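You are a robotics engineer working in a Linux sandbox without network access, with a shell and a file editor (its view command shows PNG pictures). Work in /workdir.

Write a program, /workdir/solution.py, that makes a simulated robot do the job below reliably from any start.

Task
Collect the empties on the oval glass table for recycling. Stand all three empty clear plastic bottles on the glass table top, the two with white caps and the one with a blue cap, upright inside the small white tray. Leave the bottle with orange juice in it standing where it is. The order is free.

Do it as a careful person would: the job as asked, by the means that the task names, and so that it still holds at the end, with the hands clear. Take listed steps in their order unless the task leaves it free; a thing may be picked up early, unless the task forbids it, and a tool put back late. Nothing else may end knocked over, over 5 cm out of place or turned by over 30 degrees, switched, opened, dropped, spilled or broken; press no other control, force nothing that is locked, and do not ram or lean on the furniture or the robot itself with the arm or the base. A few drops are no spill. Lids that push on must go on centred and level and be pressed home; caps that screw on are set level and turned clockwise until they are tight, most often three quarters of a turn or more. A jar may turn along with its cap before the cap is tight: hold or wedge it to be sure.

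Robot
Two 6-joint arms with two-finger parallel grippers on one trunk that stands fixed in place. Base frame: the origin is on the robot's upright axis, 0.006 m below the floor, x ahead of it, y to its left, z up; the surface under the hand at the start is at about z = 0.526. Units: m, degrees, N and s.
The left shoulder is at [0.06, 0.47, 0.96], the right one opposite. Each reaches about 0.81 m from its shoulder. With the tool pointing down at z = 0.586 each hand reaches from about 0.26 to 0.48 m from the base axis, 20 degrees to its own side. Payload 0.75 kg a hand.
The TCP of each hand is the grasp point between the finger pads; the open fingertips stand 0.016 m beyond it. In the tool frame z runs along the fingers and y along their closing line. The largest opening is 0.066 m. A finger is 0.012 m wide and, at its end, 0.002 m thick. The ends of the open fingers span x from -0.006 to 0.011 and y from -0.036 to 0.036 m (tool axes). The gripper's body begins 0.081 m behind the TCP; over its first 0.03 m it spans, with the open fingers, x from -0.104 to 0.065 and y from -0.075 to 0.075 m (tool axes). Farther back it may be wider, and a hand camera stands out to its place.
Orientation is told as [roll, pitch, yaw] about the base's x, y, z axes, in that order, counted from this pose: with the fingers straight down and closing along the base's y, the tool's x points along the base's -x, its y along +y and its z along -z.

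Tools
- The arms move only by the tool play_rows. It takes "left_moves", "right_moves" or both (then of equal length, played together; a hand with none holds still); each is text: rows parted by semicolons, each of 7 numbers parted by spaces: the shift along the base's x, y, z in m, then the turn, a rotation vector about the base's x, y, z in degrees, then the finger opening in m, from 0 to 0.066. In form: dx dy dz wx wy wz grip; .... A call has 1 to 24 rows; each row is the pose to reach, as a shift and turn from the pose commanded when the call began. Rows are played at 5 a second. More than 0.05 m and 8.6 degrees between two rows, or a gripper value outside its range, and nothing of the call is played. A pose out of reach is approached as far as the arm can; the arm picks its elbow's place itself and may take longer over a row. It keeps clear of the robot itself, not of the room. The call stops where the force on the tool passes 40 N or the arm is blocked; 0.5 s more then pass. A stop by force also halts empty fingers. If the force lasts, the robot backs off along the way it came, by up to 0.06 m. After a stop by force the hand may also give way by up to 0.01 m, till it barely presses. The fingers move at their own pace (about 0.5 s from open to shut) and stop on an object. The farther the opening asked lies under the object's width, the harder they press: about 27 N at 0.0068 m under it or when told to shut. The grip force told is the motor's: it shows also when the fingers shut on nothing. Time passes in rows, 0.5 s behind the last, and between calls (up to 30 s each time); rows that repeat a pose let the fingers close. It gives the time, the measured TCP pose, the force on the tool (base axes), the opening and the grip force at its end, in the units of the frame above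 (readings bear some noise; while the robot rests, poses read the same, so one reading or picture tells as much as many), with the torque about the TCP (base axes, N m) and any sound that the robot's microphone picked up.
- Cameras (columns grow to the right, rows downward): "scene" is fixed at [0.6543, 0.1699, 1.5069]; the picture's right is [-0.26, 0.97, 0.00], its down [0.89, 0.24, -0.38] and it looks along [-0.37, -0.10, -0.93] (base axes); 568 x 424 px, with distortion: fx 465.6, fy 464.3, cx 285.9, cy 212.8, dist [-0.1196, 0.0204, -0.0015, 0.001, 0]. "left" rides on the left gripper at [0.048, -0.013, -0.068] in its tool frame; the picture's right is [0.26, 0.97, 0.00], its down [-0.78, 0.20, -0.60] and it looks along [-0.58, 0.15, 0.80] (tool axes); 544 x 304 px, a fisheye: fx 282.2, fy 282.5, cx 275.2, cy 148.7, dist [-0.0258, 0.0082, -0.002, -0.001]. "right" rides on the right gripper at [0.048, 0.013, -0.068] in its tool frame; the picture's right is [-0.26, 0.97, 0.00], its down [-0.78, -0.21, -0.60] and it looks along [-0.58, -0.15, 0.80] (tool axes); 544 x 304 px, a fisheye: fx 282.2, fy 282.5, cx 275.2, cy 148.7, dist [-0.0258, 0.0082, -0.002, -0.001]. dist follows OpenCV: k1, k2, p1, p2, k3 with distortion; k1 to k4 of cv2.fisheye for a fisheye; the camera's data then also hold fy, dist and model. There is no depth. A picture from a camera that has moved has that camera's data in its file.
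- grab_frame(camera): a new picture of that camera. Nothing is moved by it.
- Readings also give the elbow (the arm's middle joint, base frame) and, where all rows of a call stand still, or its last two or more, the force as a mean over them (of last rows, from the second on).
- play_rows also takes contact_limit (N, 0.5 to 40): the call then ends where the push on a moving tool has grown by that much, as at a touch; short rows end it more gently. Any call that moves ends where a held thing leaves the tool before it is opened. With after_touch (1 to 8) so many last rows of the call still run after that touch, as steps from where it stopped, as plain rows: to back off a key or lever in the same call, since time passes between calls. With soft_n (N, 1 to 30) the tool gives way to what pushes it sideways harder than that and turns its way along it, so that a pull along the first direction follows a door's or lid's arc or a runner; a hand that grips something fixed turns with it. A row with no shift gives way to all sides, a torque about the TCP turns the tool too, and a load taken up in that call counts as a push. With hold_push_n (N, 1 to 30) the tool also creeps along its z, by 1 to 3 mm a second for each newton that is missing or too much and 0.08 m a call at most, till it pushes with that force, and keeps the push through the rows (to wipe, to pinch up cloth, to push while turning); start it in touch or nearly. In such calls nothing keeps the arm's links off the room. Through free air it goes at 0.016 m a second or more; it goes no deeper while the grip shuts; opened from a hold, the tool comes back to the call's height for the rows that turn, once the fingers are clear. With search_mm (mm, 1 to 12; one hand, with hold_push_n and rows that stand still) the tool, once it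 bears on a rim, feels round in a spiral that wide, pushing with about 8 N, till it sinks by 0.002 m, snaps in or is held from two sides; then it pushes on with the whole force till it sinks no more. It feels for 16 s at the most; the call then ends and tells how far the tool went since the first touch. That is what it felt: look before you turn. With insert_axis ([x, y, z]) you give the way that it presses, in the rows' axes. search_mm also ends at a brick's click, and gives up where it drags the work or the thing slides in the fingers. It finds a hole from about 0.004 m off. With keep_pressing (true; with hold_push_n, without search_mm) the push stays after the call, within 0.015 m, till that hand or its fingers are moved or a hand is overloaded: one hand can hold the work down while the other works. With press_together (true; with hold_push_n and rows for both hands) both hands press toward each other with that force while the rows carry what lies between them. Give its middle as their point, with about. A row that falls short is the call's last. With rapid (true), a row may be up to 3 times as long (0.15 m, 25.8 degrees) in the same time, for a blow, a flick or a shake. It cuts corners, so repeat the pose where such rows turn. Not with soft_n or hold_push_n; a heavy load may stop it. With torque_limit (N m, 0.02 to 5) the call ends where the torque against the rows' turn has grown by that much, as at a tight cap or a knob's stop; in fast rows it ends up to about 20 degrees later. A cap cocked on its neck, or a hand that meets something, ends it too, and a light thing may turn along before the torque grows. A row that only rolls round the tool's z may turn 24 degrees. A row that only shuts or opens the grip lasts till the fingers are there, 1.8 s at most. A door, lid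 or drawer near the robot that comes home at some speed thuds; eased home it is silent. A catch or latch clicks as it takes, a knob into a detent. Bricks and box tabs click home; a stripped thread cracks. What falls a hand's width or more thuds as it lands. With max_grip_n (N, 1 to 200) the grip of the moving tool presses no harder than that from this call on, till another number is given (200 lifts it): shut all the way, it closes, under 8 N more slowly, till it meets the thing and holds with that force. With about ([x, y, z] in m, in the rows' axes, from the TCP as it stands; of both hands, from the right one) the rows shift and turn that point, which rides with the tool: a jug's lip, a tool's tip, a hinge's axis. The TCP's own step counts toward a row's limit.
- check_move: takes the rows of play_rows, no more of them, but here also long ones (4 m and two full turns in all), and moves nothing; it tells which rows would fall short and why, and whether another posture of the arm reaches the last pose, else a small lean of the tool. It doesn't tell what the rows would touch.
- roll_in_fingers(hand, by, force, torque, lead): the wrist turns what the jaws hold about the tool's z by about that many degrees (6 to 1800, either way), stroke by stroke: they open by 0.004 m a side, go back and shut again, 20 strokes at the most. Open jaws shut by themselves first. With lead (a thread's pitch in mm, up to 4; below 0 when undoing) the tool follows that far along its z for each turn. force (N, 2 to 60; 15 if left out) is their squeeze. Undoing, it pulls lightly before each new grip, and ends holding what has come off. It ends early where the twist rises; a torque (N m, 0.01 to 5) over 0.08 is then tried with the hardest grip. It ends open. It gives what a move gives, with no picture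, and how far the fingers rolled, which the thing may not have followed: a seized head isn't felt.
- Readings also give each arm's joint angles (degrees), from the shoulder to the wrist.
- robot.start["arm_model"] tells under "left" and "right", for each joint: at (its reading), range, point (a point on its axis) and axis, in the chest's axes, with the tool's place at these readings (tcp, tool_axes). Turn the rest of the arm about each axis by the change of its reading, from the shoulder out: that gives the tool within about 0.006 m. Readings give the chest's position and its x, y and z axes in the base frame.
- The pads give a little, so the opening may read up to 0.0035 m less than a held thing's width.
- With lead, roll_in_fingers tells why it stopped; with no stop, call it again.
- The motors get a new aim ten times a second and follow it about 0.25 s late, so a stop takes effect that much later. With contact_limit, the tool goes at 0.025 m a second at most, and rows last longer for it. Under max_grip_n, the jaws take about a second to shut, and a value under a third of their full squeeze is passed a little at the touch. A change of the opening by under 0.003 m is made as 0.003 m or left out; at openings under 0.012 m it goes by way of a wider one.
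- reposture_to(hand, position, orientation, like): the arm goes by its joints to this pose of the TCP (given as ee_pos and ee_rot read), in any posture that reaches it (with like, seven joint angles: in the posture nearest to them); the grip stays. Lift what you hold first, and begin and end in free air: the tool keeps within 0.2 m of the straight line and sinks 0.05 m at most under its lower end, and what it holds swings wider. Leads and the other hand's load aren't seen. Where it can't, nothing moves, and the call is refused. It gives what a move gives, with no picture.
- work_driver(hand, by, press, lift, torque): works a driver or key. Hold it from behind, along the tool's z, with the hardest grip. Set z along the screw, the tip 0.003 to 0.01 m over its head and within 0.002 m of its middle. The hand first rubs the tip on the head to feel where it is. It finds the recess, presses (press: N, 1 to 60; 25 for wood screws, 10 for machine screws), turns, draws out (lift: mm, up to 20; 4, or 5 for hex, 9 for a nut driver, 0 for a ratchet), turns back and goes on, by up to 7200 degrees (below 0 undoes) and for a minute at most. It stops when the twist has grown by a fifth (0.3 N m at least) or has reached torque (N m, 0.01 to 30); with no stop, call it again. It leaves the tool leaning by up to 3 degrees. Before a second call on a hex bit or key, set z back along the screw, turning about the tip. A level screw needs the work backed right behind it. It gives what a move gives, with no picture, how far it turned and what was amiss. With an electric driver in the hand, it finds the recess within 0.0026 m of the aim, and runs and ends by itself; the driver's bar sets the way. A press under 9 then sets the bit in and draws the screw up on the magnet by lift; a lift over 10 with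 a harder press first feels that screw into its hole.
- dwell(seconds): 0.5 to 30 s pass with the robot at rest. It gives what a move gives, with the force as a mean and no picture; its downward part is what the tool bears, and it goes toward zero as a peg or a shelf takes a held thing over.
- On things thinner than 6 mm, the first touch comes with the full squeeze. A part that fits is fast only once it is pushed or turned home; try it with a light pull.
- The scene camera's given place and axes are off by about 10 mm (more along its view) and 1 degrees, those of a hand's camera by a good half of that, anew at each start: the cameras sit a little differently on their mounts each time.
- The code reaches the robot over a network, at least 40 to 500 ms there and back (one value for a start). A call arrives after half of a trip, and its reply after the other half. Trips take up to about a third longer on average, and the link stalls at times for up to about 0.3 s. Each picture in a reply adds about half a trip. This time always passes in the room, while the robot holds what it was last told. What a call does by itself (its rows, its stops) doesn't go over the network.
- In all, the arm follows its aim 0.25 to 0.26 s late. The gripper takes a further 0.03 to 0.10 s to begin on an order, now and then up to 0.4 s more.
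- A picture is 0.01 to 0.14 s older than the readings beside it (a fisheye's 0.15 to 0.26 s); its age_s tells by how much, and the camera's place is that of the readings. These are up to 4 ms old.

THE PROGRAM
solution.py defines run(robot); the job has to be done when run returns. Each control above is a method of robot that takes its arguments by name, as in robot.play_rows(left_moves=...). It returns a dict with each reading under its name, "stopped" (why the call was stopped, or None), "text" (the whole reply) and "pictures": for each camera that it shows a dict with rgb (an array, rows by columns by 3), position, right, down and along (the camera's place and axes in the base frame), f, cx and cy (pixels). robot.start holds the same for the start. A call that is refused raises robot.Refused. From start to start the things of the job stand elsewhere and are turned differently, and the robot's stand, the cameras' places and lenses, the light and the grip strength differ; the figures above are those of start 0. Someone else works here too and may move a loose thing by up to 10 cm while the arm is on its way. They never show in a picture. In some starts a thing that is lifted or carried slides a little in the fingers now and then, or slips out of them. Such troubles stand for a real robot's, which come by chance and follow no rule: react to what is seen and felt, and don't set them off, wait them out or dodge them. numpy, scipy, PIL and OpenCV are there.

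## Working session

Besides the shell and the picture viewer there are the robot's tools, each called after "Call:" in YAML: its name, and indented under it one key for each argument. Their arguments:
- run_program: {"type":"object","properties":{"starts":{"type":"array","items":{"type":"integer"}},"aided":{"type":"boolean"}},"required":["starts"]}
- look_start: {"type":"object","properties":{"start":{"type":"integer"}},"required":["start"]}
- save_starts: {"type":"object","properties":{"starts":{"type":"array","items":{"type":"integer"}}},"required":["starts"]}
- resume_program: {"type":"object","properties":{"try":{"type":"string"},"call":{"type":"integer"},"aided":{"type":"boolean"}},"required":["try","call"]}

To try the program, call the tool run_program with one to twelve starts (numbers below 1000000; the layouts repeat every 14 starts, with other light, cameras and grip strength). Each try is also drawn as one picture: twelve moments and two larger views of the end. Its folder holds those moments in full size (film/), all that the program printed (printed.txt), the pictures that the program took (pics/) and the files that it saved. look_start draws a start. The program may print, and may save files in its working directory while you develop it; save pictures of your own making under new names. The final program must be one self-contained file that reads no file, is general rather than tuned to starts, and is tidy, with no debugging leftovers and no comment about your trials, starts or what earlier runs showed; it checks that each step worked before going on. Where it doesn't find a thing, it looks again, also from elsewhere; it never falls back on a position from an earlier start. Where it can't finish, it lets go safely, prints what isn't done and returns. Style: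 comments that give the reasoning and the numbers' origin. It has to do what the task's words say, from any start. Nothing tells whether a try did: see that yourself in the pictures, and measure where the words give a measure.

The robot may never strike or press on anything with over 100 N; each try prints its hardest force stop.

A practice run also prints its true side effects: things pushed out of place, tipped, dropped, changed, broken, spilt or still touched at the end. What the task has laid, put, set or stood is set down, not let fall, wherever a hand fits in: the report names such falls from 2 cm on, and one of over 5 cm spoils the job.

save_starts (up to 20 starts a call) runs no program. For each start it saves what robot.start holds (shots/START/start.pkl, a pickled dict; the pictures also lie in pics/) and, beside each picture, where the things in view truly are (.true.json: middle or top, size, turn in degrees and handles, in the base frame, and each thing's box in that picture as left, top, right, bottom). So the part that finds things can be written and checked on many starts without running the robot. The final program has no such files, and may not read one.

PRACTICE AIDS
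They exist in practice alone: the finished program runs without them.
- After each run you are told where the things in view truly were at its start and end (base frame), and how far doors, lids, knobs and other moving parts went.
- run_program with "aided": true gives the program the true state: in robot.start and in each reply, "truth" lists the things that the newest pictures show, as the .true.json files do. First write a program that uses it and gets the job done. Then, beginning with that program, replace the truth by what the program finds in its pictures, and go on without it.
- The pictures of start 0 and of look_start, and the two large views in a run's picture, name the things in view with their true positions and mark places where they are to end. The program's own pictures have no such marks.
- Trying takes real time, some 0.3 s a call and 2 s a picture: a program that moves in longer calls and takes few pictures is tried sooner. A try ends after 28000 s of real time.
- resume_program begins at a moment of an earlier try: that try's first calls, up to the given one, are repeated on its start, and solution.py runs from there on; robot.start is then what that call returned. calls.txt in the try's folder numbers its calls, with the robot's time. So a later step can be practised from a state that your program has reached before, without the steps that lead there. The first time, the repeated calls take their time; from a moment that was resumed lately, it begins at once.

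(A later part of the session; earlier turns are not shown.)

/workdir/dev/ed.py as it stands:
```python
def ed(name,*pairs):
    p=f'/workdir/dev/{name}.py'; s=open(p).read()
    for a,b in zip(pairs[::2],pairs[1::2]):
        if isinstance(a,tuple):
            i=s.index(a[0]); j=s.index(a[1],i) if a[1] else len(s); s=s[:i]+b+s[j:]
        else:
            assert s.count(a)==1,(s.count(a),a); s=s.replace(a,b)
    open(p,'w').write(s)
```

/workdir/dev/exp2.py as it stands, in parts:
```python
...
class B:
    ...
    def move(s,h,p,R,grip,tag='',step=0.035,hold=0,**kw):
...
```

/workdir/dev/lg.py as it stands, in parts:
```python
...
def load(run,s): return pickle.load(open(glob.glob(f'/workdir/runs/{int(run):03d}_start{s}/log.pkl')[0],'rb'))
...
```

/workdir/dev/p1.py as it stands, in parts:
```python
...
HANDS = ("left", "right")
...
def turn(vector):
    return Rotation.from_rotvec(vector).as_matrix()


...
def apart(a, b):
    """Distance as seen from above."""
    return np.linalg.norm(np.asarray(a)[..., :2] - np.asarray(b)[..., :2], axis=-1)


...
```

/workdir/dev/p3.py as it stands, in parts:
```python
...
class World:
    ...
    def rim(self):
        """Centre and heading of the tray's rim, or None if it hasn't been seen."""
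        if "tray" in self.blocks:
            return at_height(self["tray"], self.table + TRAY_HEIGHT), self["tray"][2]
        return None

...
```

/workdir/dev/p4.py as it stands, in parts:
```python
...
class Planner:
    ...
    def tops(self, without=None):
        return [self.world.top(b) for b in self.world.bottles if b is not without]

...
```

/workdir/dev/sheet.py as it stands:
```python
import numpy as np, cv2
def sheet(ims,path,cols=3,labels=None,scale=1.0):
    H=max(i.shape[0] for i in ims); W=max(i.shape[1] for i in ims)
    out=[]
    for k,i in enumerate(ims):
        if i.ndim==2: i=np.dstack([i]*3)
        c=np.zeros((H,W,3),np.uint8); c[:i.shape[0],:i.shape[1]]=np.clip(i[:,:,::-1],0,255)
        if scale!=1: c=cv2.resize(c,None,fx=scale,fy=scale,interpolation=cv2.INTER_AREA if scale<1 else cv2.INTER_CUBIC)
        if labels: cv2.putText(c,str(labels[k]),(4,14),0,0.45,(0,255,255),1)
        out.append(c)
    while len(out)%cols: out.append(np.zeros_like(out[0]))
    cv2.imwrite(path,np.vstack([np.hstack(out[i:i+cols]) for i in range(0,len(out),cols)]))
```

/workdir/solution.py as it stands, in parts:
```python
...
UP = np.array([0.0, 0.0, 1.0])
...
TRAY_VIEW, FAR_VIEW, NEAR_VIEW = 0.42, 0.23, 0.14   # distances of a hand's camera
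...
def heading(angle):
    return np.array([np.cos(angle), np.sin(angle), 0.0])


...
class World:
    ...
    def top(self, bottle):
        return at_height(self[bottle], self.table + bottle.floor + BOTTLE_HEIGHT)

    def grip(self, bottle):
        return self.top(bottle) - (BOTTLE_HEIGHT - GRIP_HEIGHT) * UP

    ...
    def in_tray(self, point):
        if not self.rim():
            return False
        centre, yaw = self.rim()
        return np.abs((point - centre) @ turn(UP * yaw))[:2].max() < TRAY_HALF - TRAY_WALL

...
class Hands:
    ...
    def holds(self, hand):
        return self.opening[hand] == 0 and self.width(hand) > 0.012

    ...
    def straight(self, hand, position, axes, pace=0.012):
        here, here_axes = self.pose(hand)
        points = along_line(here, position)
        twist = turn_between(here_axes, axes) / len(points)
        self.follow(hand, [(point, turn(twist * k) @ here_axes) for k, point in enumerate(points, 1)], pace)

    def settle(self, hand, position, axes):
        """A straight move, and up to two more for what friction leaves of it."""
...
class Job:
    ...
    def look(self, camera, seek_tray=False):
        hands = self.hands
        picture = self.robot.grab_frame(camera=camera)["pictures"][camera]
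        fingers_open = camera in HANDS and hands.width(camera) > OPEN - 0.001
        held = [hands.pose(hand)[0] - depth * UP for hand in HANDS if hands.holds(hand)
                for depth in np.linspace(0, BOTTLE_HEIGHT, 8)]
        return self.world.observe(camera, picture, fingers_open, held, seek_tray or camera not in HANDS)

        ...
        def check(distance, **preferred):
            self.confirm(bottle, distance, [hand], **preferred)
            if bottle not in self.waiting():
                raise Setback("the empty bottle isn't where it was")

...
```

Call:
run_program:
  starts: [5000,5001,5002,5003,5004,5005,5006,5007,5008,5010,5011,5012]
  aided: true

```text
start 5000: the program ran to its end; ended at 167 s after 114 calls; force stops 0; side effects: none; picture: runs/014_start5000/film.png
truly, at the start (base frame, m): empty water bottle middle [0.287, 0.438, 0.626], turned -104.0 degrees; white tray middle [0.273, 0.091, 0.56], turned 98.0 degrees; empty water bottle middle [0.4, 0.268, 0.626], turned 166.0 degrees; empty water bottle middle [0.443, -0.094, 0.626], turned 125.0 degrees; bottle cap middle [0.287, 0.438, 0.729], turned -104.0 degrees; bottle cap middle [0.447, 0.006, 0.729], turned -24.0 degrees; bottle cap middle [0.4, 0.268, 0.729], turned 166.0 degrees; bottle cap middle [0.443, -0.094, 0.729], turned 125.0 degrees; juice bottle middle [0.447, 0.006, 0.626], turned -24.0 degrees; used glass middle [0.181, 0.393, 0.57], turned 6.0 degrees
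truly, at the end (base frame, m): empty water bottle middle [0.238, 0.034, 0.631], turned -135.0 degrees; white tray middle [0.273, 0.091, 0.56], turned 98.0 degrees; empty water bottle middle [0.308, 0.144, 0.631], turned 144.0 degrees; empty water bottle middle [0.318, 0.039, 0.631], turned 141.0 degrees
All three empties stand in the tray.

start 5001: the program ran to its end; ended at 213 s after 124 calls; force stops 0; side effects: none; picture: runs/014_start5001/film.png
truly, at the start (base frame, m): empty water bottle middle [0.432, -0.071, 0.631], turned -35.0 degrees; white tray middle [0.505, 0.151, 0.565], turned -90.0 degrees; empty water bottle middle [0.241, 0.011, 0.631], turned -83.0 degrees; empty water bottle middle [0.306, 0.286, 0.631], turned -33.0 degrees; bottle cap middle [0.306, 0.286, 0.734], turned -33.0 degrees; bottle cap middle [0.241, 0.011, 0.734], turned -83.0 degrees; bottle cap middle [0.432, -0.071, 0.734], turned -35.0 degrees; bottle cap middle [0.213, 0.197, 0.734], turned -170.0 degrees; juice bottle middle [0.213, 0.197, 0.631], turned -170.0 degrees
truly, at the end (base frame, m): empty water bottle middle [0.55, 0.1, 0.636], turned -17.0 degrees; white tray middle [0.505, 0.151, 0.565], turned -90.0 degrees; empty water bottle middle [0.454, 0.109, 0.636], turned -163.0 degrees; empty water bottle middle [0.457, 0.203, 0.636], turned -30.0 degrees
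Looking again: a pose is out of reach
All three empties stand in the tray.

start 5002: the program ran to its end; ended at 206 s after 125 calls; force stops 0; side effects: none; picture: runs/014_start5002/film.png
truly, at the start (base frame, m): empty water bottle middle [0.504, 0.153, 0.621], turned -147.0 degrees; white tray middle [0.342, 0.106, 0.555], turned -49.0 degrees; empty water bottle middle [0.503, -0.144, 0.621], turned -128.0 degrees; empty water bottle middle [0.254, -0.073, 0.621], turned 67.0 degrees; bottle cap middle [0.504, 0.153, 0.724], turned -147.0 degrees; bottle cap middle [0.503, -0.144, 0.724], turned -128.0 degrees; bottle cap middle [0.329, -0.145, 0.724], turned -79.0 degrees; bottle cap middle [0.254, -0.073, 0.724], turned 67.0 degrees; juice bottle middle [0.329, -0.145, 0.621], turned -79.0 degrees; used glass middle [0.569, 0.365, 0.565], turned -49.0 degrees
truly, at the end (base frame, m): empty water bottle middle [0.277, 0.112, 0.626], turned -171.0 degrees; white tray middle [0.342, 0.106, 0.555], turned -49.0 degrees; empty water bottle middle [0.343, 0.041, 0.626], turned -104.0 degrees; empty water bottle middle [0.402, 0.097, 0.626], turned 151.0 degrees
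All three empties stand in the tray.

start 5003: the program ran to its end; ended at 191 s after 121 calls; force stops 0; side effects: none; picture: runs/014_start5003/film.png
truly, at the start (base frame, m): empty water bottle middle [0.352, 0.153, 0.628], turned 178.0 degrees; white tray middle [0.307, -0.046, 0.562], turned -2.0 degrees; empty water bottle middle [0.473, -0.075, 0.628], turned 166.0 degrees; empty water bottle middle [0.348, -0.218, 0.628], turned 88.0 degrees; bottle cap middle [0.352, 0.153, 0.731], turned 178.0 degrees; bottle cap middle [0.481, -0.227, 0.731], turned -32.0 degrees; bottle cap middle [0.348, -0.218, 0.731], turned 88.0 degrees; bottle cap middle [0.473, -0.075, 0.731], turned 166.0 degrees; juice bottle middle [0.481, -0.227, 0.628], turned -32.0 degrees; used glass middle [0.274, 0.291, 0.572], turned -2.0 degrees
truly, at the end (base frame, m): empty water bottle middle [0.353, 0.001, 0.633], turned 167.0 degrees; white tray middle [0.307, -0.046, 0.562], turned -2.0 degrees; empty water bottle middle [0.354, -0.09, 0.633], turned 174.0 degrees; empty water bottle middle [0.259, 0.004, 0.633], turned 83.0 degrees
All three empties stand in the tray.

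start 5004: the program ran to its end; ended at 189 s after 115 calls; force stops 0; side effects: none; picture: runs/014_start5004/film.png
truly, at the start (base frame, m): empty water bottle middle [0.407, -0.166, 0.636], turned -14.0 degrees; white tray middle [0.536, 0.068, 0.569], turned -142.0 degrees; empty water bottle middle [0.321, -0.064, 0.636], turned 2.0 degrees; empty water bottle middle [0.384, 0.157, 0.636], turned 62.0 degrees; bottle cap middle [0.407, -0.166, 0.739], turned -14.0 degrees; bottle cap middle [0.384, 0.157, 0.739], turned 62.0 degrees; bottle cap middle [0.321, -0.064, 0.739], turned 2.0 degrees; bottle cap middle [0.286, 0.094, 0.739], turned -172.0 degrees; juice bottle middle [0.286, 0.094, 0.636], turned -172.0 degrees; used glass middle [0.673, -0.034, 0.58], turned -142.0 degrees; crumpled tissue middle [0.587, -0.436, 0.541]
truly, at the end (base frame, m): empty water bottle middle [0.526, 0.005, 0.641], turned 51.0 degrees; white tray middle [0.536, 0.068, 0.569], turned -142.0 degrees; empty water bottle middle [0.547, 0.131, 0.641], turned 36.0 degrees; empty water bottle middle [0.468, 0.074, 0.641], turned 60.0 degrees
All three empties stand in the tray.

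start 5005: the program ran to its end; ended at 153 s after 107 calls; force stops 0; side effects: none; picture: runs/014_start5005/film.png
truly, at the start (base frame, m): empty water bottle middle [0.509, 0.67, 0.624], turned -81.0 degrees; white tray middle [0.337, 0.525, 0.558], turned -95.0 degrees; empty water bottle middle [0.566, 0.476, 0.624], turned 111.0 degrees; empty water bottle middle [0.427, 0.268, 0.624], turned 96.0 degrees; used glass middle [0.303, 0.773, 0.568], turned 2.0 degrees; bottle cap middle [0.427, 0.268, 0.727], turned 96.0 degrees; bottle cap middle [0.509, 0.67, 0.727], turned -81.0 degrees
truly, at the end (base frame, m): empty water bottle middle [0.294, 0.575, 0.629], turned -80.0 degrees; white tray middle [0.337, 0.525, 0.558], turned -95.0 degrees; empty water bottle middle [0.384, 0.569, 0.63], turned 127.0 degrees; empty water bottle middle [0.37, 0.472, 0.629], turned 125.0 degrees; bottle cap middle [0.294, 0.575, 0.732], turned -80.0 degrees; bottle cap middle [0.384, 0.569, 0.733], turned 127.0 degrees; bottle cap middle [0.37, 0.472, 0.732], turned 125.0 degrees
All three empties stand in the tray.

start 5006: the program ran to its end; ended at 206 s after 118 calls; force stops 0; side effects: none; picture: runs/014_start5006/film.png
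truly, at the start (base frame, m): empty water bottle middle [0.289, -0.254, 0.624], turned 50.0 degrees; white tray middle [0.518, -0.104, 0.557], turned -4.0 degrees; empty water bottle middle [0.315, -0.039, 0.624], turned 86.0 degrees; empty water bottle middle [0.373, 0.058, 0.624], turned -177.0 degrees; bottle cap middle [0.284, 0.075, 0.727], turned 156.0 degrees; bottle cap middle [0.315, -0.039, 0.727], turned 86.0 degrees; bottle cap middle [0.373, 0.058, 0.727], turned -177.0 degrees; bottle cap middle [0.289, -0.254, 0.727], turned 50.0 degrees; juice bottle middle [0.284, 0.075, 0.624], turned 156.0 degrees; used glass middle [0.553, -0.344, 0.567], turned -174.0 degrees
truly, at the end (base frame, m): empty water bottle middle [0.458, -0.148, 0.629], turned 46.0 degrees; white tray middle [0.518, -0.104, 0.557], turned -4.0 degrees; empty water bottle middle [0.475, -0.054, 0.629], turned 72.0 degrees; empty water bottle middle [0.567, -0.146, 0.629], turned 156.0 degrees
All three empties stand in the tray.

start 5007: the program ran to its end; ended at 178 s after 119 calls; force stops 0; side effects: none; picture: runs/014_start5007/film.png
truly, at the start (base frame, m): empty water bottle middle [0.555, -0.516, 0.62], turned 90.0 degrees; white tray middle [0.597, -0.168, 0.553], turned 58.0 degrees; empty water bottle middle [0.348, -0.407, 0.62], turned -24.0 degrees; empty water bottle middle [0.355, -0.088, 0.62], turned -65.0 degrees; bottle cap middle [0.355, -0.088, 0.723], turned -65.0 degrees; bottle cap middle [0.314, -0.2, 0.723], turned -163.0 degrees; juice bottle middle [0.314, -0.2, 0.62], turned -163.0 degrees; bottle cap middle [0.348, -0.407, 0.723], turned -24.0 degrees
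truly, at the end (base frame, m): empty water bottle middle [0.59, -0.096, 0.625], turned 143.0 degrees; white tray middle [0.597, -0.168, 0.553], turned 58.0 degrees; empty water bottle middle [0.528, -0.192, 0.625], turned -6.0 degrees; empty water bottle middle [0.607, -0.235, 0.625], turned -94.0 degrees
All three empties stand in the tray.

start 5008: the program ran to its end; ended at 163 s after 109 calls; force stops 0; side effects: none; picture: runs/014_start5008/film.png
truly, at the start (base frame, m): empty water bottle middle [0.467, 0.565, 0.63], turned 70.0 degrees; white tray middle [0.384, 0.358, 0.563], turned 38.0 degrees; empty water bottle middle [0.589, 0.482, 0.63], turned 117.0 degrees; empty water bottle middle [0.479, 0.201, 0.63], turned -25.0 degrees; bottle cap middle [0.479, 0.201, 0.733], turned -25.0 degrees; pack of surface wipes middle [0.05, 0.847, 0.55], turned 57.0 degrees; crumpled tissue middle [0.199, 0.892, 0.535]; bottle cap middle [0.467, 0.565, 0.733], turned 70.0 degrees; used glass middle [0.141, 0.485, 0.573], turned 42.0 degrees
truly, at the end (base frame, m): empty water bottle middle [0.367, 0.294, 0.635], turned 26.0 degrees; white tray middle [0.384, 0.358, 0.563], turned 38.0 degrees; empty water bottle middle [0.388, 0.423, 0.635], turned 107.0 degrees; empty water bottle middle [0.445, 0.355, 0.635], turned -9.0 degrees; bottle cap middle [0.388, 0.423, 0.738], turned 107.0 degrees
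All three empties stand in the tray.

start 5010: the program ran to its end; ended at 178 s after 118 calls; force stops 0; side effects: none; picture: runs/014_start5010/film.png
truly, at the start (base frame, m): empty water bottle middle [0.302, -0.133, 0.636], turned 86.0 degrees; white tray middle [0.495, -0.18, 0.57], turned 3.0 degrees; empty water bottle middle [0.285, 0.005, 0.636], turned -106.0 degrees; empty water bottle middle [0.431, 0.074, 0.636], turned -90.0 degrees; bottle cap middle [0.285, 0.005, 0.739], turned -106.0 degrees; bottle cap middle [0.313, 0.096, 0.739], turned 146.0 degrees; bottle cap middle [0.431, 0.074, 0.739], turned -90.0 degrees; bottle cap middle [0.302, -0.133, 0.739], turned 86.0 degrees; juice bottle middle [0.313, 0.096, 0.636], turned 146.0 degrees; used glass middle [0.499, -0.427, 0.58], turned 176.0 degrees
truly, at the end (base frame, m): empty water bottle middle [0.439, -0.139, 0.641], turned 72.0 degrees; white tray middle [0.495, -0.18, 0.57], turned 3.0 degrees; empty water bottle middle [0.544, -0.221, 0.641], turned -143.0 degrees; empty water bottle middle [0.546, -0.134, 0.641], turned -111.0 degrees
All three empties stand in the tray.

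start 5011: the program ran to its end; ended at 190 s after 122 calls; force stops 0; side effects: none; picture: runs/014_start5011/film.png
truly, at the start (base frame, m): empty water bottle middle [0.357, -0.179, 0.619], turned -48.0 degrees; white tray middle [0.537, -0.052, 0.552], turned 0.0 degrees; empty water bottle middle [0.309, 0.005, 0.619], turned 18.0 degrees; empty water bottle middle [0.408, 0.22, 0.619], turned -71.0 degrees; bottle cap middle [0.408, 0.22, 0.722], turned -71.0 degrees; bottle cap middle [0.357, -0.179, 0.722], turned -48.0 degrees; bottle cap middle [0.298, 0.16, 0.722], turned 156.0 degrees; bottle cap middle [0.309, 0.005, 0.722], turned 18.0 degrees; juice bottle middle [0.298, 0.16, 0.619], turned 156.0 degrees; used glass middle [0.566, -0.247, 0.562], turned -174.0 degrees
truly, at the end (base frame, m): empty water bottle middle [0.488, -0.097, 0.624], turned -52.0 degrees; white tray middle [0.537, -0.052, 0.552], turned 0.0 degrees; empty water bottle middle [0.585, -0.093, 0.624], turned 21.0 degrees; empty water bottle middle [0.486, -0.009, 0.624], turned -38.0 degrees
All three empties stand in the tray.

start 5012: the program ran to its end; ended at 190 s after 110 calls; force stops 0; side effects: none; picture: runs/014_start5012/film.png
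truly, at the start (base frame, m): empty water bottle middle [0.416, -0.137, 0.632], turned -160.0 degrees; white tray middle [0.531, 0.211, 0.566], turned 143.0 degrees; empty water bottle middle [0.359, 0.026, 0.632], turned 161.0 degrees; empty water bottle middle [0.397, 0.325, 0.632], turned -69.0 degrees; bottle cap middle [0.359, 0.026, 0.735], turned 161.0 degrees; bottle cap middle [0.397, 0.325, 0.735], turned -69.0 degrees; bottle cap middle [0.416, -0.137, 0.735], turned -160.0 degrees; bottle cap middle [0.235, 0.186, 0.735], turned -166.0 degrees; juice bottle middle [0.235, 0.186, 0.632], turned -166.0 degrees
truly, at the end (base frame, m): empty water bottle middle [0.539, 0.146, 0.637], turned -73.0 degrees; white tray middle [0.531, 0.211, 0.566], turned 143.0 degrees; empty water bottle middle [0.462, 0.207, 0.637], turned -176.0 degrees; empty water bottle middle [0.518, 0.277, 0.637], turned -68.0 degrees
All three empties stand in the tray.
```

```bash
cd /workdir; python3 dev/rep.py 14; cat > dev/dist.py <<'E'
"""dist.py RUN : find disturbances in aided runs: things that jumped while no hand was near; in-hand slides"""
import sys; sys.path.insert(0,'/workdir/dev')
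from lg import *
for d in sorted(d for r in sys.argv[1:] for d in glob.glob(f'/workdir/runs/{int(r):03d}_start*')):
    L=pickle.load(open(d+'/log.pkl','rb')); known={}; out=''; rel=None
    for i,(t,m,kw,r,st) in enumerate(L):
        if 'left_ee_pos' not in r: continue
        T=r.get('truth') or []; tcps={h:np.array(r[h+'_ee_pos']) for h in HANDS}; hold=[h for h in HANDS if .012<r[h+'_width']<.038]
        if not hold: rel=None
        for x in T:
            if 'cap' in x['name']: continue
            c=np.array(x['centre']); K=known.setdefault(x['name'],[]); near=min(apart(c,p) for p in tcps.values())<0.04
            if not any(apart(c,k)<0.004 for k in K):
                if not near and sum(1 for k in K if k[3]==0)>=(3 if 'empty' in x['name'] else 1): out+=f' | {i} {t} {x["name"]} moved to {c}'
                K.append(np.r_[c,near])
            if hold and apart(c,tcps[hold[0]])<0.05 and 'empty' in x['name']:
                dz=tcps[hold[0]][2]-c[2]
                if rel is not None and (abs(dz-rel[0])>0.004 or abs(x['tilt']-rel[1])>3): out+=f' | {i} {t} slid {1e3*(dz-rel[0]):.0f} tilt {x["tilt"]}'
                rel=dz,x['tilt']
        if r.get('stopped'): out+=f' | {i} {t} {r["stopped"][:60]}'
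    if out: print(d[14:],out)
E
python3 dev/dist.py 11 13 14
```

```text
5000: | r6 w31.6 t1 > dz1 F10 t2 [55. 41.] | l10 w30.2 t0 > dz1 F9 t0 [51. 44.] | l0 w30.2 t0 > dz1 F13 t0 [48. 42.]
5001: | l30 w31.0 t0 > dz1 F11 t0 [51. 45.] | l0 w30.7 t0 > dz-0 F11 t1 [52. 47.] | l10 w31.0 t0 > dz3 F9 t1 [45. 48.]
5002: | l0 w31.4 t1 > dz-1 F12 t1 [47. 47.] | l5 w31.7 t0 > dz1 F10 t1 [45. 41.] | r5 w30.2 t0 > dz-0 F10 t0 [49. 41.]
5003: | r0 w30.0 t0 > dz-1 F9 t0 [50. 47.] | r5 w31.9 t0 > dz-2 F11 t1 [50. 43.] | l0 w30.3 t0 > dz1 F9 t1 [45. 48.]
5004: | l10 w31.2 t0 > dz3 F12 t1 [49. 43.] | r30 w30.8 t0 > dz2 F9 t0 [47. 43.] | l1 w29.7 t0 > dz3 F13 t0 [49. 46.]
5005: | l1 w30.1 t0 > dz1 F16 t1 [50. 39.] | l1 w30.4 t0 > dz-1 F19 t0 [46. 47.] | l0 w30.1 t0 > dz-0 F13 t0 [48. 43.]
5006: | r15 w31.2 t1 > dz-1 F10 t1 [53. 38.] | r1 w30.2 t0 > dz0 F12 t2 [54. 46.] | r5 w29.9 t0 > dz2 F9 t0 [47. 46.]
5007: | r20 w31.6 t0 > dz-1 F10 t2 [54. 41.] | r10 w31.3 t0 > dz3 F9 t0 [52. 45.] | r0 w30.4 t0 > dz-1 F10 t1 [56. 45.]
5008: | l1 w30.1 t0 > dz1 F16 t1 [52. 42.] | l0 w30.4 t0 > dz-0 F10 t1 [46. 41.] | l0 w30.7 t0 > dz-0 F11 t1 [44. 47.]
5010: | r0 w30.4 t0 > dz1 F11 t0 [47. 44.] | r0 w30.4 t1 > dz0 F8 t1 [53. 44.] | r25 w31.8 t1 > dz-1 F12 t0 [53. 43.]
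5011: | r25 w31.1 t1 > dz-1 F9 t1 [50. 42.] | r1 w30.3 t0 > dz1 F10 t0 [49. 44.] | l20 w30.3 t1 > dz2 F10 t1 [50. 44.]
5012: | l0 w30.0 t0 > dz0 F9 t0 [49. 45.] | l45 w29.5 t1 > dz2 F10 t1 [48. 47.] | l0 w30.3 t0 > dz0 F10 t0 [53. 45.]
011_start23  | 93 deliver/carry slid -4 tilt 1
013_start20001  | 20 deliver/carry slid -5 tilt 0
013_start456797  | 54 take/straight slid 14 tilt 0
013_start61119  | 23 deliver/carry slid -5 tilt 0
013_start73340  | 94 take/straight stopped in row 7 (right hand): the held thing left the tool;
013_start88871  | 18 take/straight slid 10 tilt 1
014_start5001  | 104 deliver/carry slid 5 tilt 2
```

```bash
cd /workdir; python3 - <<'E'
import sys; sys.path.insert(0,'dev')
from ed import ed
ed('p5','''        hands.straight(hand, grip + 0.04 * UP, axes)
        hands.settle(hand, grip, axes)
''','''        hands.straight(hand, grip + 0.04 * UP, axes)
        self.look(hand)
        if bottle.seen < world.pictures:
            check(NEAR_VIEW, yaw=move.yaw)
            hands.straight(hand, world.grip(bottle) + 0.04 * UP, axes)
        hands.settle(hand, world.grip(bottle), axes)
''')
E
cat > dev/hooks.py <<'E'


import inspect as _inspect
_Job2 = Job
class Job(_Job2):
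    """dev only: pretend that a thing was moved by falsifying what is believed of it"""
    def __init__(s, robot):
        _Job2.__init__(s, robot)
        s.rng = np.random.default_rng(int(robot.start['pictures']['scene']['rgb'].sum()))
        s.plan = [s.rng.choice(HOOKS) for _ in range(3)]; s.bottle = None; s.now = None
        follow = s.hands.follow
        def hooked(hand, poses, pace):
            names = [f.function for f in _inspect.stack(0)]; frames = {f.function: f.frame.f_locals for f in _inspect.stack(0)}
            where = ('far' if frames['check']['distance'] > .2 else 'near') if 'check' in names else 'rim' if 'take' in names and 'look_at' in names else \
                ('lift' if s.hands.holds(hand) else 'over') if 'take' in names else 'carry' if 'carry' in names else None
            if s.now and s.now[2:] == where:
                w = s.world; d = s.rng.uniform(0.025, 0.1) * heading(s.rng.uniform(0, 7))[:2]
                if s.now[0] == 'b': w.state[w.blocks[s.bottle]] += d
                else:
                    for b in w.bottles:
                        if w.in_tray(w.top(b)): w.state[w.blocks[b]] += d
                    w.state[w.blocks['tray']] += np.r_[d, 0, 0]
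                print('HOOK', len(robot.log), s.now, np.round(d, 3)); s.now = None
            return follow(hand, poses, pace)
        s.hands.follow = hooked
    def take(s, bottle, hand):
        s.bottle = bottle; s.now = s.plan.pop() if s.plan else None
        return _Job2.take(s, bottle, hand)
HOOKS = ['b_far', 'b_near', 'b_over', 't_rim', 't_near', 't_lift', 't_carry']
E
cat > dev/mk.sh <<'E'
#!/bin/sh
# mk.sh [final|FILE]  (FILE = extra dev file appended, e.g. hooks)
cd /workdir; if [ "$1" = final ]; then cat dev/p[1-8].py > solution.py; else cat dev/p[1-9].py ${1:+dev/$1.py} > solution.py; fi; python3 -m py_compile solution.py
E
```

```text
(no output)
```

```bash
cd /workdir && cat > dev/hooks.py <<'E'


_Job2 = Job
class Job(_Job2):
    """dev only: pretend that a thing was moved by falsifying what is believed of it after the n-th look of a take"""
    def __init__(s, robot):
        _Job2.__init__(s, robot)
        s.rng = np.random.default_rng(int(robot.start['pictures']['scene']['rgb'].sum()))
        s.plan = [HOOKS[s.rng.integers(len(HOOKS))] for _ in range(4)]; s.bottle = None; s.now = None; s.n = 0
    def hook(s):
        if s.now and s.now[1] == s.n:
            w = s.world
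            for _ in range(100):
                d = s.rng.uniform(0.02, 0.1) * heading(s.rng.uniform(0, 7)); c, yaw = w.rim()
                off = lambda p: np.abs((p - c) @ turn(UP * yaw))[:2].max() > 0.145
                if s.now[0] == 'b':
                    p = w.top(s.bottle) + d
                    if off(p) and all(apart(p, t) > .08 for t in s.planner.tops(s.bottle)): w.state[w.blocks[s.bottle]] += d[:2]; break
                elif all(w.in_tray(t) or off(t - d) for t in s.planner.tops()):
                    for b in [b for b in w.bottles if w.in_tray(w.top(b))]: w.state[w.blocks[b]] += d[:2]
                    w.state[w.blocks['tray']] += np.r_[d, 0]; break
            print('HOOK', len(s.robot.log), s.now, np.round(d[:2], 2)); s.now = None
    def look(s, *a, **k):
        v = _Job2.look(s, *a, **k); s.n += 1; s.hook(); return v
    def take(s, bottle, hand):
        s.bottle = bottle; s.now = s.plan.pop() if s.plan else None; s.n = 0; s.hook()
        return _Job2.take(s, bottle, hand)
    def survey(s):
        s.now = None; return _Job2.survey(s)
HOOKS = [('b', 0), ('b', 1), ('b', 2), ('b', 3), ('t', 0), ('t', 1), ('t', 5), ('t', 6), ('t', 6)]
E
sh dev/mk.sh hooks
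```

```text
(no output)
```

Call:
run_program:
  starts: [6001,6003,6005,6007,6010,6012]
  aided: true

```text
start 6001: the program ran to its end; ended at 250 s after 129 calls; force stops 0; side effects: none; picture: runs/015_start6001/film.png
truly, at the start (base frame, m): empty water bottle middle [0.555, -0.516, 0.62], turned 90.0 degrees; white tray middle [0.597, -0.168, 0.553], turned 58.0 degrees; empty water bottle middle [0.348, -0.407, 0.62], turned -24.0 degrees; empty water bottle middle [0.355, -0.088, 0.62], turned -65.0 degrees; bottle cap middle [0.355, -0.088, 0.723], turned -65.0 degrees; bottle cap middle [0.348, -0.407, 0.723], turned -24.0 degrees; bottle cap middle [0.314, -0.2, 0.723], turned -163.0 degrees; bottle cap middle [0.555, -0.516, 0.723], turned 90.0 degrees; juice bottle middle [0.314, -0.2, 0.62], turned -163.0 degrees
truly, at the end (base frame, m): empty water bottle middle [0.608, -0.232, 0.625], turned 118.0 degrees; white tray middle [0.597, -0.168, 0.553], turned 58.0 degrees; empty water bottle middle [0.531, -0.183, 0.625], turned 55.0 degrees; empty water bottle middle [0.579, -0.09, 0.625], turned -67.0 degrees
HOOK 7 ('t', 1) [-0.06  0.06]
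HOOK 46 ('t', 1) [0.01 0.02]
HOOK 80 ('b', 1) [-0.02 -0.07]
Looking again: the empty bottle isn't where it was
HOOK 100 ('t', 6) [-0.03 -0.02]
All three empties stand in the tray.

start 6003: the program ran to its end; ended at 287 s after 176 calls; force stops 0; side effects: none; picture: runs/015_start6003/film.png
truly, at the start (base frame, m): empty water bottle middle [0.549, -0.641, 0.622], turned -43.0 degrees; white tray middle [0.605, -0.274, 0.556], turned 43.0 degrees; empty water bottle middle [0.375, -0.46, 0.622], turned 14.0 degrees; empty water bottle middle [0.38, -0.152, 0.622], turned -86.0 degrees; bottle cap middle [0.38, -0.152, 0.725], turned -86.0 degrees; bottle cap middle [0.339, -0.29, 0.725], turned -168.0 degrees; juice bottle middle [0.339, -0.29, 0.622], turned -168.0 degrees; bottle cap middle [0.375, -0.46, 0.725], turned 14.0 degrees; bottle cap middle [0.549, -0.641, 0.725], turned -43.0 degrees
truly, at the end (base frame, m): empty water bottle middle [0.599, -0.34, 0.627], turned -7.0 degrees; white tray middle [0.605, -0.274, 0.556], turned 43.0 degrees; empty water bottle middle [0.535, -0.278, 0.627], turned 35.0 degrees; empty water bottle middle [0.608, -0.214, 0.627], turned -106.0 degrees
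HOOK 5 ('b', 0) [0.   0.08]
Looking again: the empty bottle isn't where it was
HOOK 13 ('b', 0) [0.02 0.03]
Looking again: the empty bottle isn't where it was
HOOK 37 ('t', 6) [0.03 0.03]
Looking again: the place for the bottle is out of reach
HOOK 62 ('b', 1) [-0.07 -0.05]
Looking again: the empty bottle isn't where it was
All three empties stand in the tray.

start 6005: the program ran to its end; ended at 265 s after 167 calls; force stops 0; side effects: none; picture: runs/015_start6005/film.png
truly, at the start (base frame, m): empty water bottle middle [0.357, -0.179, 0.619], turned -48.0 degrees; white tray middle [0.537, -0.052, 0.552], turned 0.0 degrees; empty water bottle middle [0.309, 0.005, 0.619], turned 18.0 degrees; empty water bottle middle [0.408, 0.22, 0.619], turned -71.0 degrees; bottle cap middle [0.357, -0.179, 0.722], turned -48.0 degrees; bottle cap middle [0.408, 0.22, 0.722], turned -71.0 degrees; bottle cap middle [0.298, 0.16, 0.722], turned 156.0 degrees; used glass middle [0.566, -0.247, 0.562], turned -174.0 degrees; bottle cap middle [0.309, 0.005, 0.722], turned 18.0 degrees; juice bottle middle [0.298, 0.16, 0.619], turned 156.0 degrees
truly, at the end (base frame, m): empty water bottle middle [0.486, -0.099, 0.624], turned -52.0 degrees; white tray middle [0.537, -0.052, 0.552], turned 0.0 degrees; empty water bottle middle [0.596, -0.092, 0.624], turned 21.0 degrees; empty water bottle middle [0.497, -0.022, 0.624], turned -25.0 degrees
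HOOK 11 ('b', 3) [-0.03  0.03]
Looking again: the empty bottle isn't where it was
HOOK 37 ('t', 6) [-0.02 -0.01]
HOOK 69 ('b', 2) [-0.03  0.  ]
Looking again: the empty bottle isn't where it was
HOOK 80 ('b', 2) [-0.06 -0.03]
Looking again: the empty bottle isn't where it was
All three empties stand in the tray.

start 6007: the program ran to its end; ended at 265 s after 144 calls; force stops 0; side effects: none; picture: runs/015_start6007/film.png
truly, at the start (base frame, m): empty water bottle middle [0.498, -0.591, 0.632], turned 34.0 degrees; white tray middle [0.637, -0.385, 0.566], turned -43.0 degrees; empty water bottle middle [0.424, -0.505, 0.632], turned 150.0 degrees; empty water bottle middle [0.456, -0.204, 0.632], turned 165.0 degrees; bottle cap middle [0.456, -0.204, 0.735], turned 165.0 degrees; bottle cap middle [0.349, -0.343, 0.735], turned -166.0 degrees; bottle cap middle [0.498, -0.591, 0.735], turned 34.0 degrees; bottle cap middle [0.424, -0.505, 0.735], turned 150.0 degrees
truly, at the end (base frame, m): empty water bottle middle [0.564, -0.387, 0.637], turned 58.0 degrees; white tray middle [0.637, -0.385, 0.566], turned -43.0 degrees; empty water bottle middle [0.633, -0.316, 0.637], turned 175.0 degrees; empty water bottle middle [0.631, -0.417, 0.637], turned 101.0 degrees
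HOOK 20 ('t', 6) [ 0.07 -0.06]
HOOK 48 ('b', 0) [-0.03 -0.04]
Looking again: the empty bottle isn't where it was
HOOK 60 ('b', 2) [0.05 0.03]
Looking again: the empty bottle isn't where it was
HOOK 81 ('t', 6) [ 0.04 -0.02]
All three empties stand in the tray.

start 6010: the program ran to its end; ended at 208 s after 126 calls; force stops 0; side effects: none; picture: runs/015_start6010/film.png
truly, at the start (base frame, m): empty water bottle middle [0.504, 0.153, 0.621], turned -147.0 degrees; white tray middle [0.342, 0.106, 0.555], turned -49.0 degrees; empty water bottle middle [0.503, -0.144, 0.621], turned -128.0 degrees; empty water bottle middle [0.254, -0.073, 0.621], turned 67.0 degrees; bottle cap middle [0.504, 0.153, 0.724], turned -147.0 degrees; bottle cap middle [0.329, -0.145, 0.724], turned -79.0 degrees; bottle cap middle [0.503, -0.144, 0.724], turned -128.0 degrees; bottle cap middle [0.254, -0.073, 0.724], turned 67.0 degrees; used glass middle [0.569, 0.365, 0.565], turned -49.0 degrees; juice bottle middle [0.329, -0.145, 0.621], turned -79.0 degrees
truly, at the end (base frame, m): empty water bottle middle [0.348, 0.168, 0.626], turned -158.0 degrees; white tray middle [0.342, 0.106, 0.555], turned -49.0 degrees; empty water bottle middle [0.339, 0.035, 0.626], turned -104.0 degrees; empty water bottle middle [0.276, 0.113, 0.626], turned 49.0 degrees
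HOOK 20 ('t', 6) [0.06 0.04]
HOOK 49 ('t', 0) [-0.    0.02]
HOOK 88 ('t', 0) [0.   0.02]
All three empties stand in the tray.

start 6012: the program ran to its end; ended at 272 s after 166 calls; force stops 0; side effects: none; picture: runs/015_start6012/film.png
truly, at the start (base frame, m): empty water bottle middle [0.407, -0.166, 0.636], turned -14.0 degrees; white tray middle [0.536, 0.068, 0.569], turned -142.0 degrees; empty water bottle middle [0.321, -0.064, 0.636], turned 2.0 degrees; empty water bottle middle [0.384, 0.158, 0.636], turned 62.0 degrees; bottle cap middle [0.384, 0.158, 0.739], turned 62.0 degrees; bottle cap middle [0.407, -0.166, 0.739], turned -14.0 degrees; bottle cap middle [0.286, 0.094, 0.739], turned -172.0 degrees; bottle cap middle [0.321, -0.064, 0.739], turned 2.0 degrees; juice bottle middle [0.286, 0.094, 0.636], turned -172.0 degrees
truly, at the end (base frame, m): empty water bottle middle [0.524, 0.005, 0.641], turned 34.0 degrees; white tray middle [0.536, 0.068, 0.569], turned -142.0 degrees; empty water bottle middle [0.548, 0.132, 0.641], turned 32.0 degrees; empty water bottle middle [0.469, 0.071, 0.641], turned 61.0 degrees
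HOOK 4 ('b', 0) [0.04 0.03]
Looking again: the empty bottle isn't where it was
HOOK 17 ('b', 1) [ 0.02 -0.06]
Looking again: the empty bottle isn't where it was
HOOK 27 ('b', 1) [-0.02 -0.08]
Looking again: the empty bottle isn't where it was
HOOK 39 ('b', 2) [ 0.01 -0.04]
Looking again: the empty bottle isn't where it was
All three empties stand in the tray.
```

```bash
cd /workdir && python3 dev/rep.py 15; python3 dev/lg.py 15 6007 80 93 | cut -c1-150; python3 dev/lg.py 15 6001 99 111 | cut -c1-150; python3 dev/lg.py 15 6005 36 46 | cut -c1-150;  python3 dev/lg.py 15 6005 | grep look | grep -v travel | tail -22 | cut -c1-160
```

```text
6001: > dz3 F10 t4 [54. 50.] > dz3 F10 t1 [48. 47.] > dz-1 F10 t1 [48. 44.]
6003: > dz-5 F12 t1 [291. 230.] > dz2 F9 t0 [49. 44.] > dz3 F9 t1 [44. 45.] > dz-0 F9 t1 [53. 44.]
6005: > dz3 F10 t3 [55. 43.] > dz1 F9 t0 [51. 47.] > dz2 F10 t3 [44. 34.]
6007: > dz2 F8 t0 [51. 44.] > dz0 F11 t1 [51. 49.] > dz1 F9 t1 [49. 47.]
6010: > dz-4 F11 t1 [44. 44.] > dz-2 F12 t1 [47. 45.] > dz1 F9 t1 [51. 48.]
6012: > dz0 F11 t0 [49. 43.] > dz0 F10 t0 [50. 43.] > dz-0 F10 t1 [47. 43.]
80 deliver/look/look scene [('j', 0.345, -0.338), ('w', 0.684, -0.46)] [ 0.675 -0.393  0.834]
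81 deliver/carry r [ 0.613 -0.401  0.85 ] [-2.5, -0.5, 8.2] [-24.6, -4.4, -0.6] 0.0302  
82 deliver/look/look scene [('w', 0.653, -0.434), ('j', 0.344, -0.339), ('w', 0.421, -0.5)] [ 0.632 -0.378  0.832]
83 deliver/look/look right [] [ 0.632 -0.378  0.834]
84 deliver/carry r [ 0.5   -0.593  0.862] [-2.5, -1.4, -13.6] [17.9, -3.7, -3.9] 0.0302  
85 deliver/look/look scene [('j', 0.344, -0.339)] [ 0.632 -0.378  0.834]
86 deliver/carry r [ 0.57  -0.384  0.851] [-2.4, -0.8, 10.9] [-18.6, -4.0, 0.1] 0.0302  
87 deliver/look/look scene [('j', 0.344, -0.339), ('w', 0.421, -0.5)] [ 0.632 -0.378  0.834]
88 deliver/look/look right [] [ 0.632 -0.378  0.834]
89 deliver/set_down/settle/straight r [ 0.569 -0.383  0.775] [-2.2, -1.0, 11.2] [1.1, -0.5, 4.4] 0.0302  
90 deliver/set_down/settle/straight r [ 0.571 -0.382  0.776] [-2.3, -1.3, 11.8] [-17.4, -2.4, 2.0] 0.0302  
91 deliver/set_down/straight r [ 0.572 -0.383  0.759] [-2.3, -1.4, 11.8] [3.6, 1.1, 4.4] 0.0302  
92 deliver/set_down/touch_down r [ 0.571 -0.383  0.757] [-2.2, -1.5, 11.8] [4.2, 0.9, 4.1] 0.0302  
99 deliver/look/look scene [('w', 0.513, -0.22), ('w', 0.563, -0.128), ('j', 0.326, -0.205)] [ 0.581 -0.207  0.974]
100 deliver/carry r [ 0.58  -0.258  0.837] [-4.4, -8.9, 23.8] [-21.7, -9.6, -0.2] 0.0321  
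101 deliver/look/look scene [('j', 0.326, -0.205), ('w', 0.544, -0.194), ('w', 0.594, -0.103)] [ 0.612 -0.182  0.977]
102 deliver/look/look right [('w', 0.595, -0.103)] [ 0.612 -0.183  0.976]
103 deliver/carry r [ 0.555 -0.51   0.843] [-3.5, -9.5, -2.7] [16.0, 0.5, -5.0] 0.0321  
104 deliver/look/look scene [('w', 0.595, -0.103), ('j', 0.326, -0.205), ('w', 0.544, -0.194)] [ 0.612 -0.183  0.976]
105 deliver/carry r [ 0.612 -0.232  0.836] [-4.2, -9.5, 24.1] [-25.4, -11.6, 0.3] 0.0321  
106 deliver/look/look scene [('w', 0.544, -0.194), ('w', 0.595, -0.103), ('j', 0.326, -0.205)] [ 0.612 -0.183  0.977]
107 deliver/look/look right [('w', 0.595, -0.103)] [ 0.612 -0.183  0.976]
108 deliver/set_down/settle/straight r [ 0.608 -0.23   0.764] [-3.8, -9.6, 25.2] [0.9, -0.5, 4.7] 0.0321  
109 deliver/set_down/settle/straight r [ 0.613 -0.229  0.764] [-4.0, -10.2, 25.2] [-24.6, -12.4, 4.0] 0.0321  
110 deliver/set_down/settle/straight r [ 0.61 -0.23  0.76] [-4.1, -9.6, 25.2] [-14.1, -6.4, 3.1] 0.0321  
36 deliver/look/look scene [('j', 0.293, 0.161), ('b', 0.353, -0.179), ('w', 0.403, 0.222)] [ 0.515 -0.062  0.001]
37 deliver/carry r [ 0.564 -0.105  0.837] [1.7, -25.2, 32.9] [-19.6, -12.9, 1.8] 0.0302  
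38 deliver/look/look scene [('j', 0.293, 0.161), ('b', 0.353, -0.179), ('w', 0.402, 0.222)] [ 0.533 -0.051  0.001]
39 deliver/look/look right [] [ 0.533 -0.051  0.001]
40 deliver/carry r [0.308 0.01  0.847] [0.4, -26.1, 31.0] [2.8, 8.7, -7.9] 0.0302  
41 deliver/look/look scene [('w', 0.402, 0.222), ('j', 0.293, 0.161), ('b', 0.353, -0.179)] [ 0.533 -0.051  0.002]
42 deliver/carry r [ 0.581 -0.091  0.838] [1.8, -25.8, 33.1] [-21.3, -14.7, 0.0] 0.0302  
43 deliver/look/look scene [('b', 0.353, -0.179), ('j', 0.293, 0.161), ('w', 0.402, 0.222)] [ 0.533 -0.051  0.002]
44 deliver/look/look right [] [ 0.533 -0.051  0.002]
45 deliver/set_down/settle/straight r [ 0.584 -0.094  0.764] [1.0, -26.0, 33.1] [-5.8, -3.3, 4.8] 0.0302  
83 take/take/check/confirm/look_at/look/look right [('b', 0.349, -0.179)] [ 0.529 -0.052  0.   ]
85 survey/survey/look/look scene [('b', 0.349, -0.179), ('w', 0.589, -0.093), ('j', 0.29, 0.16), ('w', 0.4, 0.221)] [ 0.529 -0.052  0.   ]
88 take/take/look_at/look/look right [('w', 0.589, -0.093), ('j', 0.29, 0.16)] [ 0.529 -0.052 -0.   ]
90 take/take/check/confirm/look_at/look/look right [('w', 0.589, -0.093), ('b', 0.349, -0.179)] [ 0.529 -0.052 -0.   ]
92 take/take/check/confirm/look_at/look/look right [('b', 0.349, -0.179)] [ 0.529 -0.052 -0.   ]
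95 take/take/look/look right [('b', 0.349, -0.179)] [ 0.529 -0.052 -0.   ]
98 take/take/look/look right [('b', 0.349, -0.179)] [ 0.53  -0.052 -0.001]
101 deliver/look/look scene [('w', 0.589, -0.093), ('j', 0.29, 0.16), ('w', 0.4, 0.221)] [ 0.53  -0.052 -0.001]
103 deliver/look/look scene [('w', 0.4, 0.221), ('j', 0.29, 0.16)] [ 0.53  -0.052 -0.001]
104 deliver/look/look right [] [ 0.53  -0.052 -0.   ]
121 deliver/set_down/let_go/look/look right [('b', 0.479, -0.099)] [ 0.53  -0.051 -0.   ]
125 survey/survey/look/look scene [('b', 0.479, -0.099), ('w', 0.59, -0.092), ('w', 0.4, 0.221), ('j', 0.291, 0.161)] [ 0.53  -0.051 -0.   ]
128 take/take/look_at/look/look left [('w', 0.591, -0.093), ('b', 0.48, -0.099)] [ 0.531 -0.051 -0.002]
130 take/take/check/confirm/look_at/look/look left [('w', 0.591, -0.093), ('w', 0.402, 0.221)] [ 0.531 -0.051 -0.002]
132 take/take/check/confirm/look_at/look/look left [('w', 0.402, 0.221)] [ 0.531 -0.052 -0.002]
135 take/take/look/look left [('w', 0.402, 0.221)] [ 0.532 -0.052 -0.003]
137 take/take/look/look left [('w', 0.402, 0.221)] [ 0.531 -0.052 -0.002]
140 deliver/look/look scene [('b', 0.48, -0.099), ('w', 0.591, -0.093), ('j', 0.292, 0.16)] [ 0.531 -0.052 -0.002]
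142 deliver/look/look scene [('b', 0.48, -0.099), ('w', 0.591, -0.093), ('j', 0.292, 0.16)] [ 0.531 -0.052 -0.002]
143 deliver/look/look left [] [ 0.532 -0.052 -0.003]
162 deliver/set_down/let_go/look/look left [('w', 0.49, -0.022), ('w', 0.59, -0.091)] [ 0.531 -0.05  -0.001]
167 survey/survey/look/look scene [] [ 0.531 -0.05  -0.001]
```

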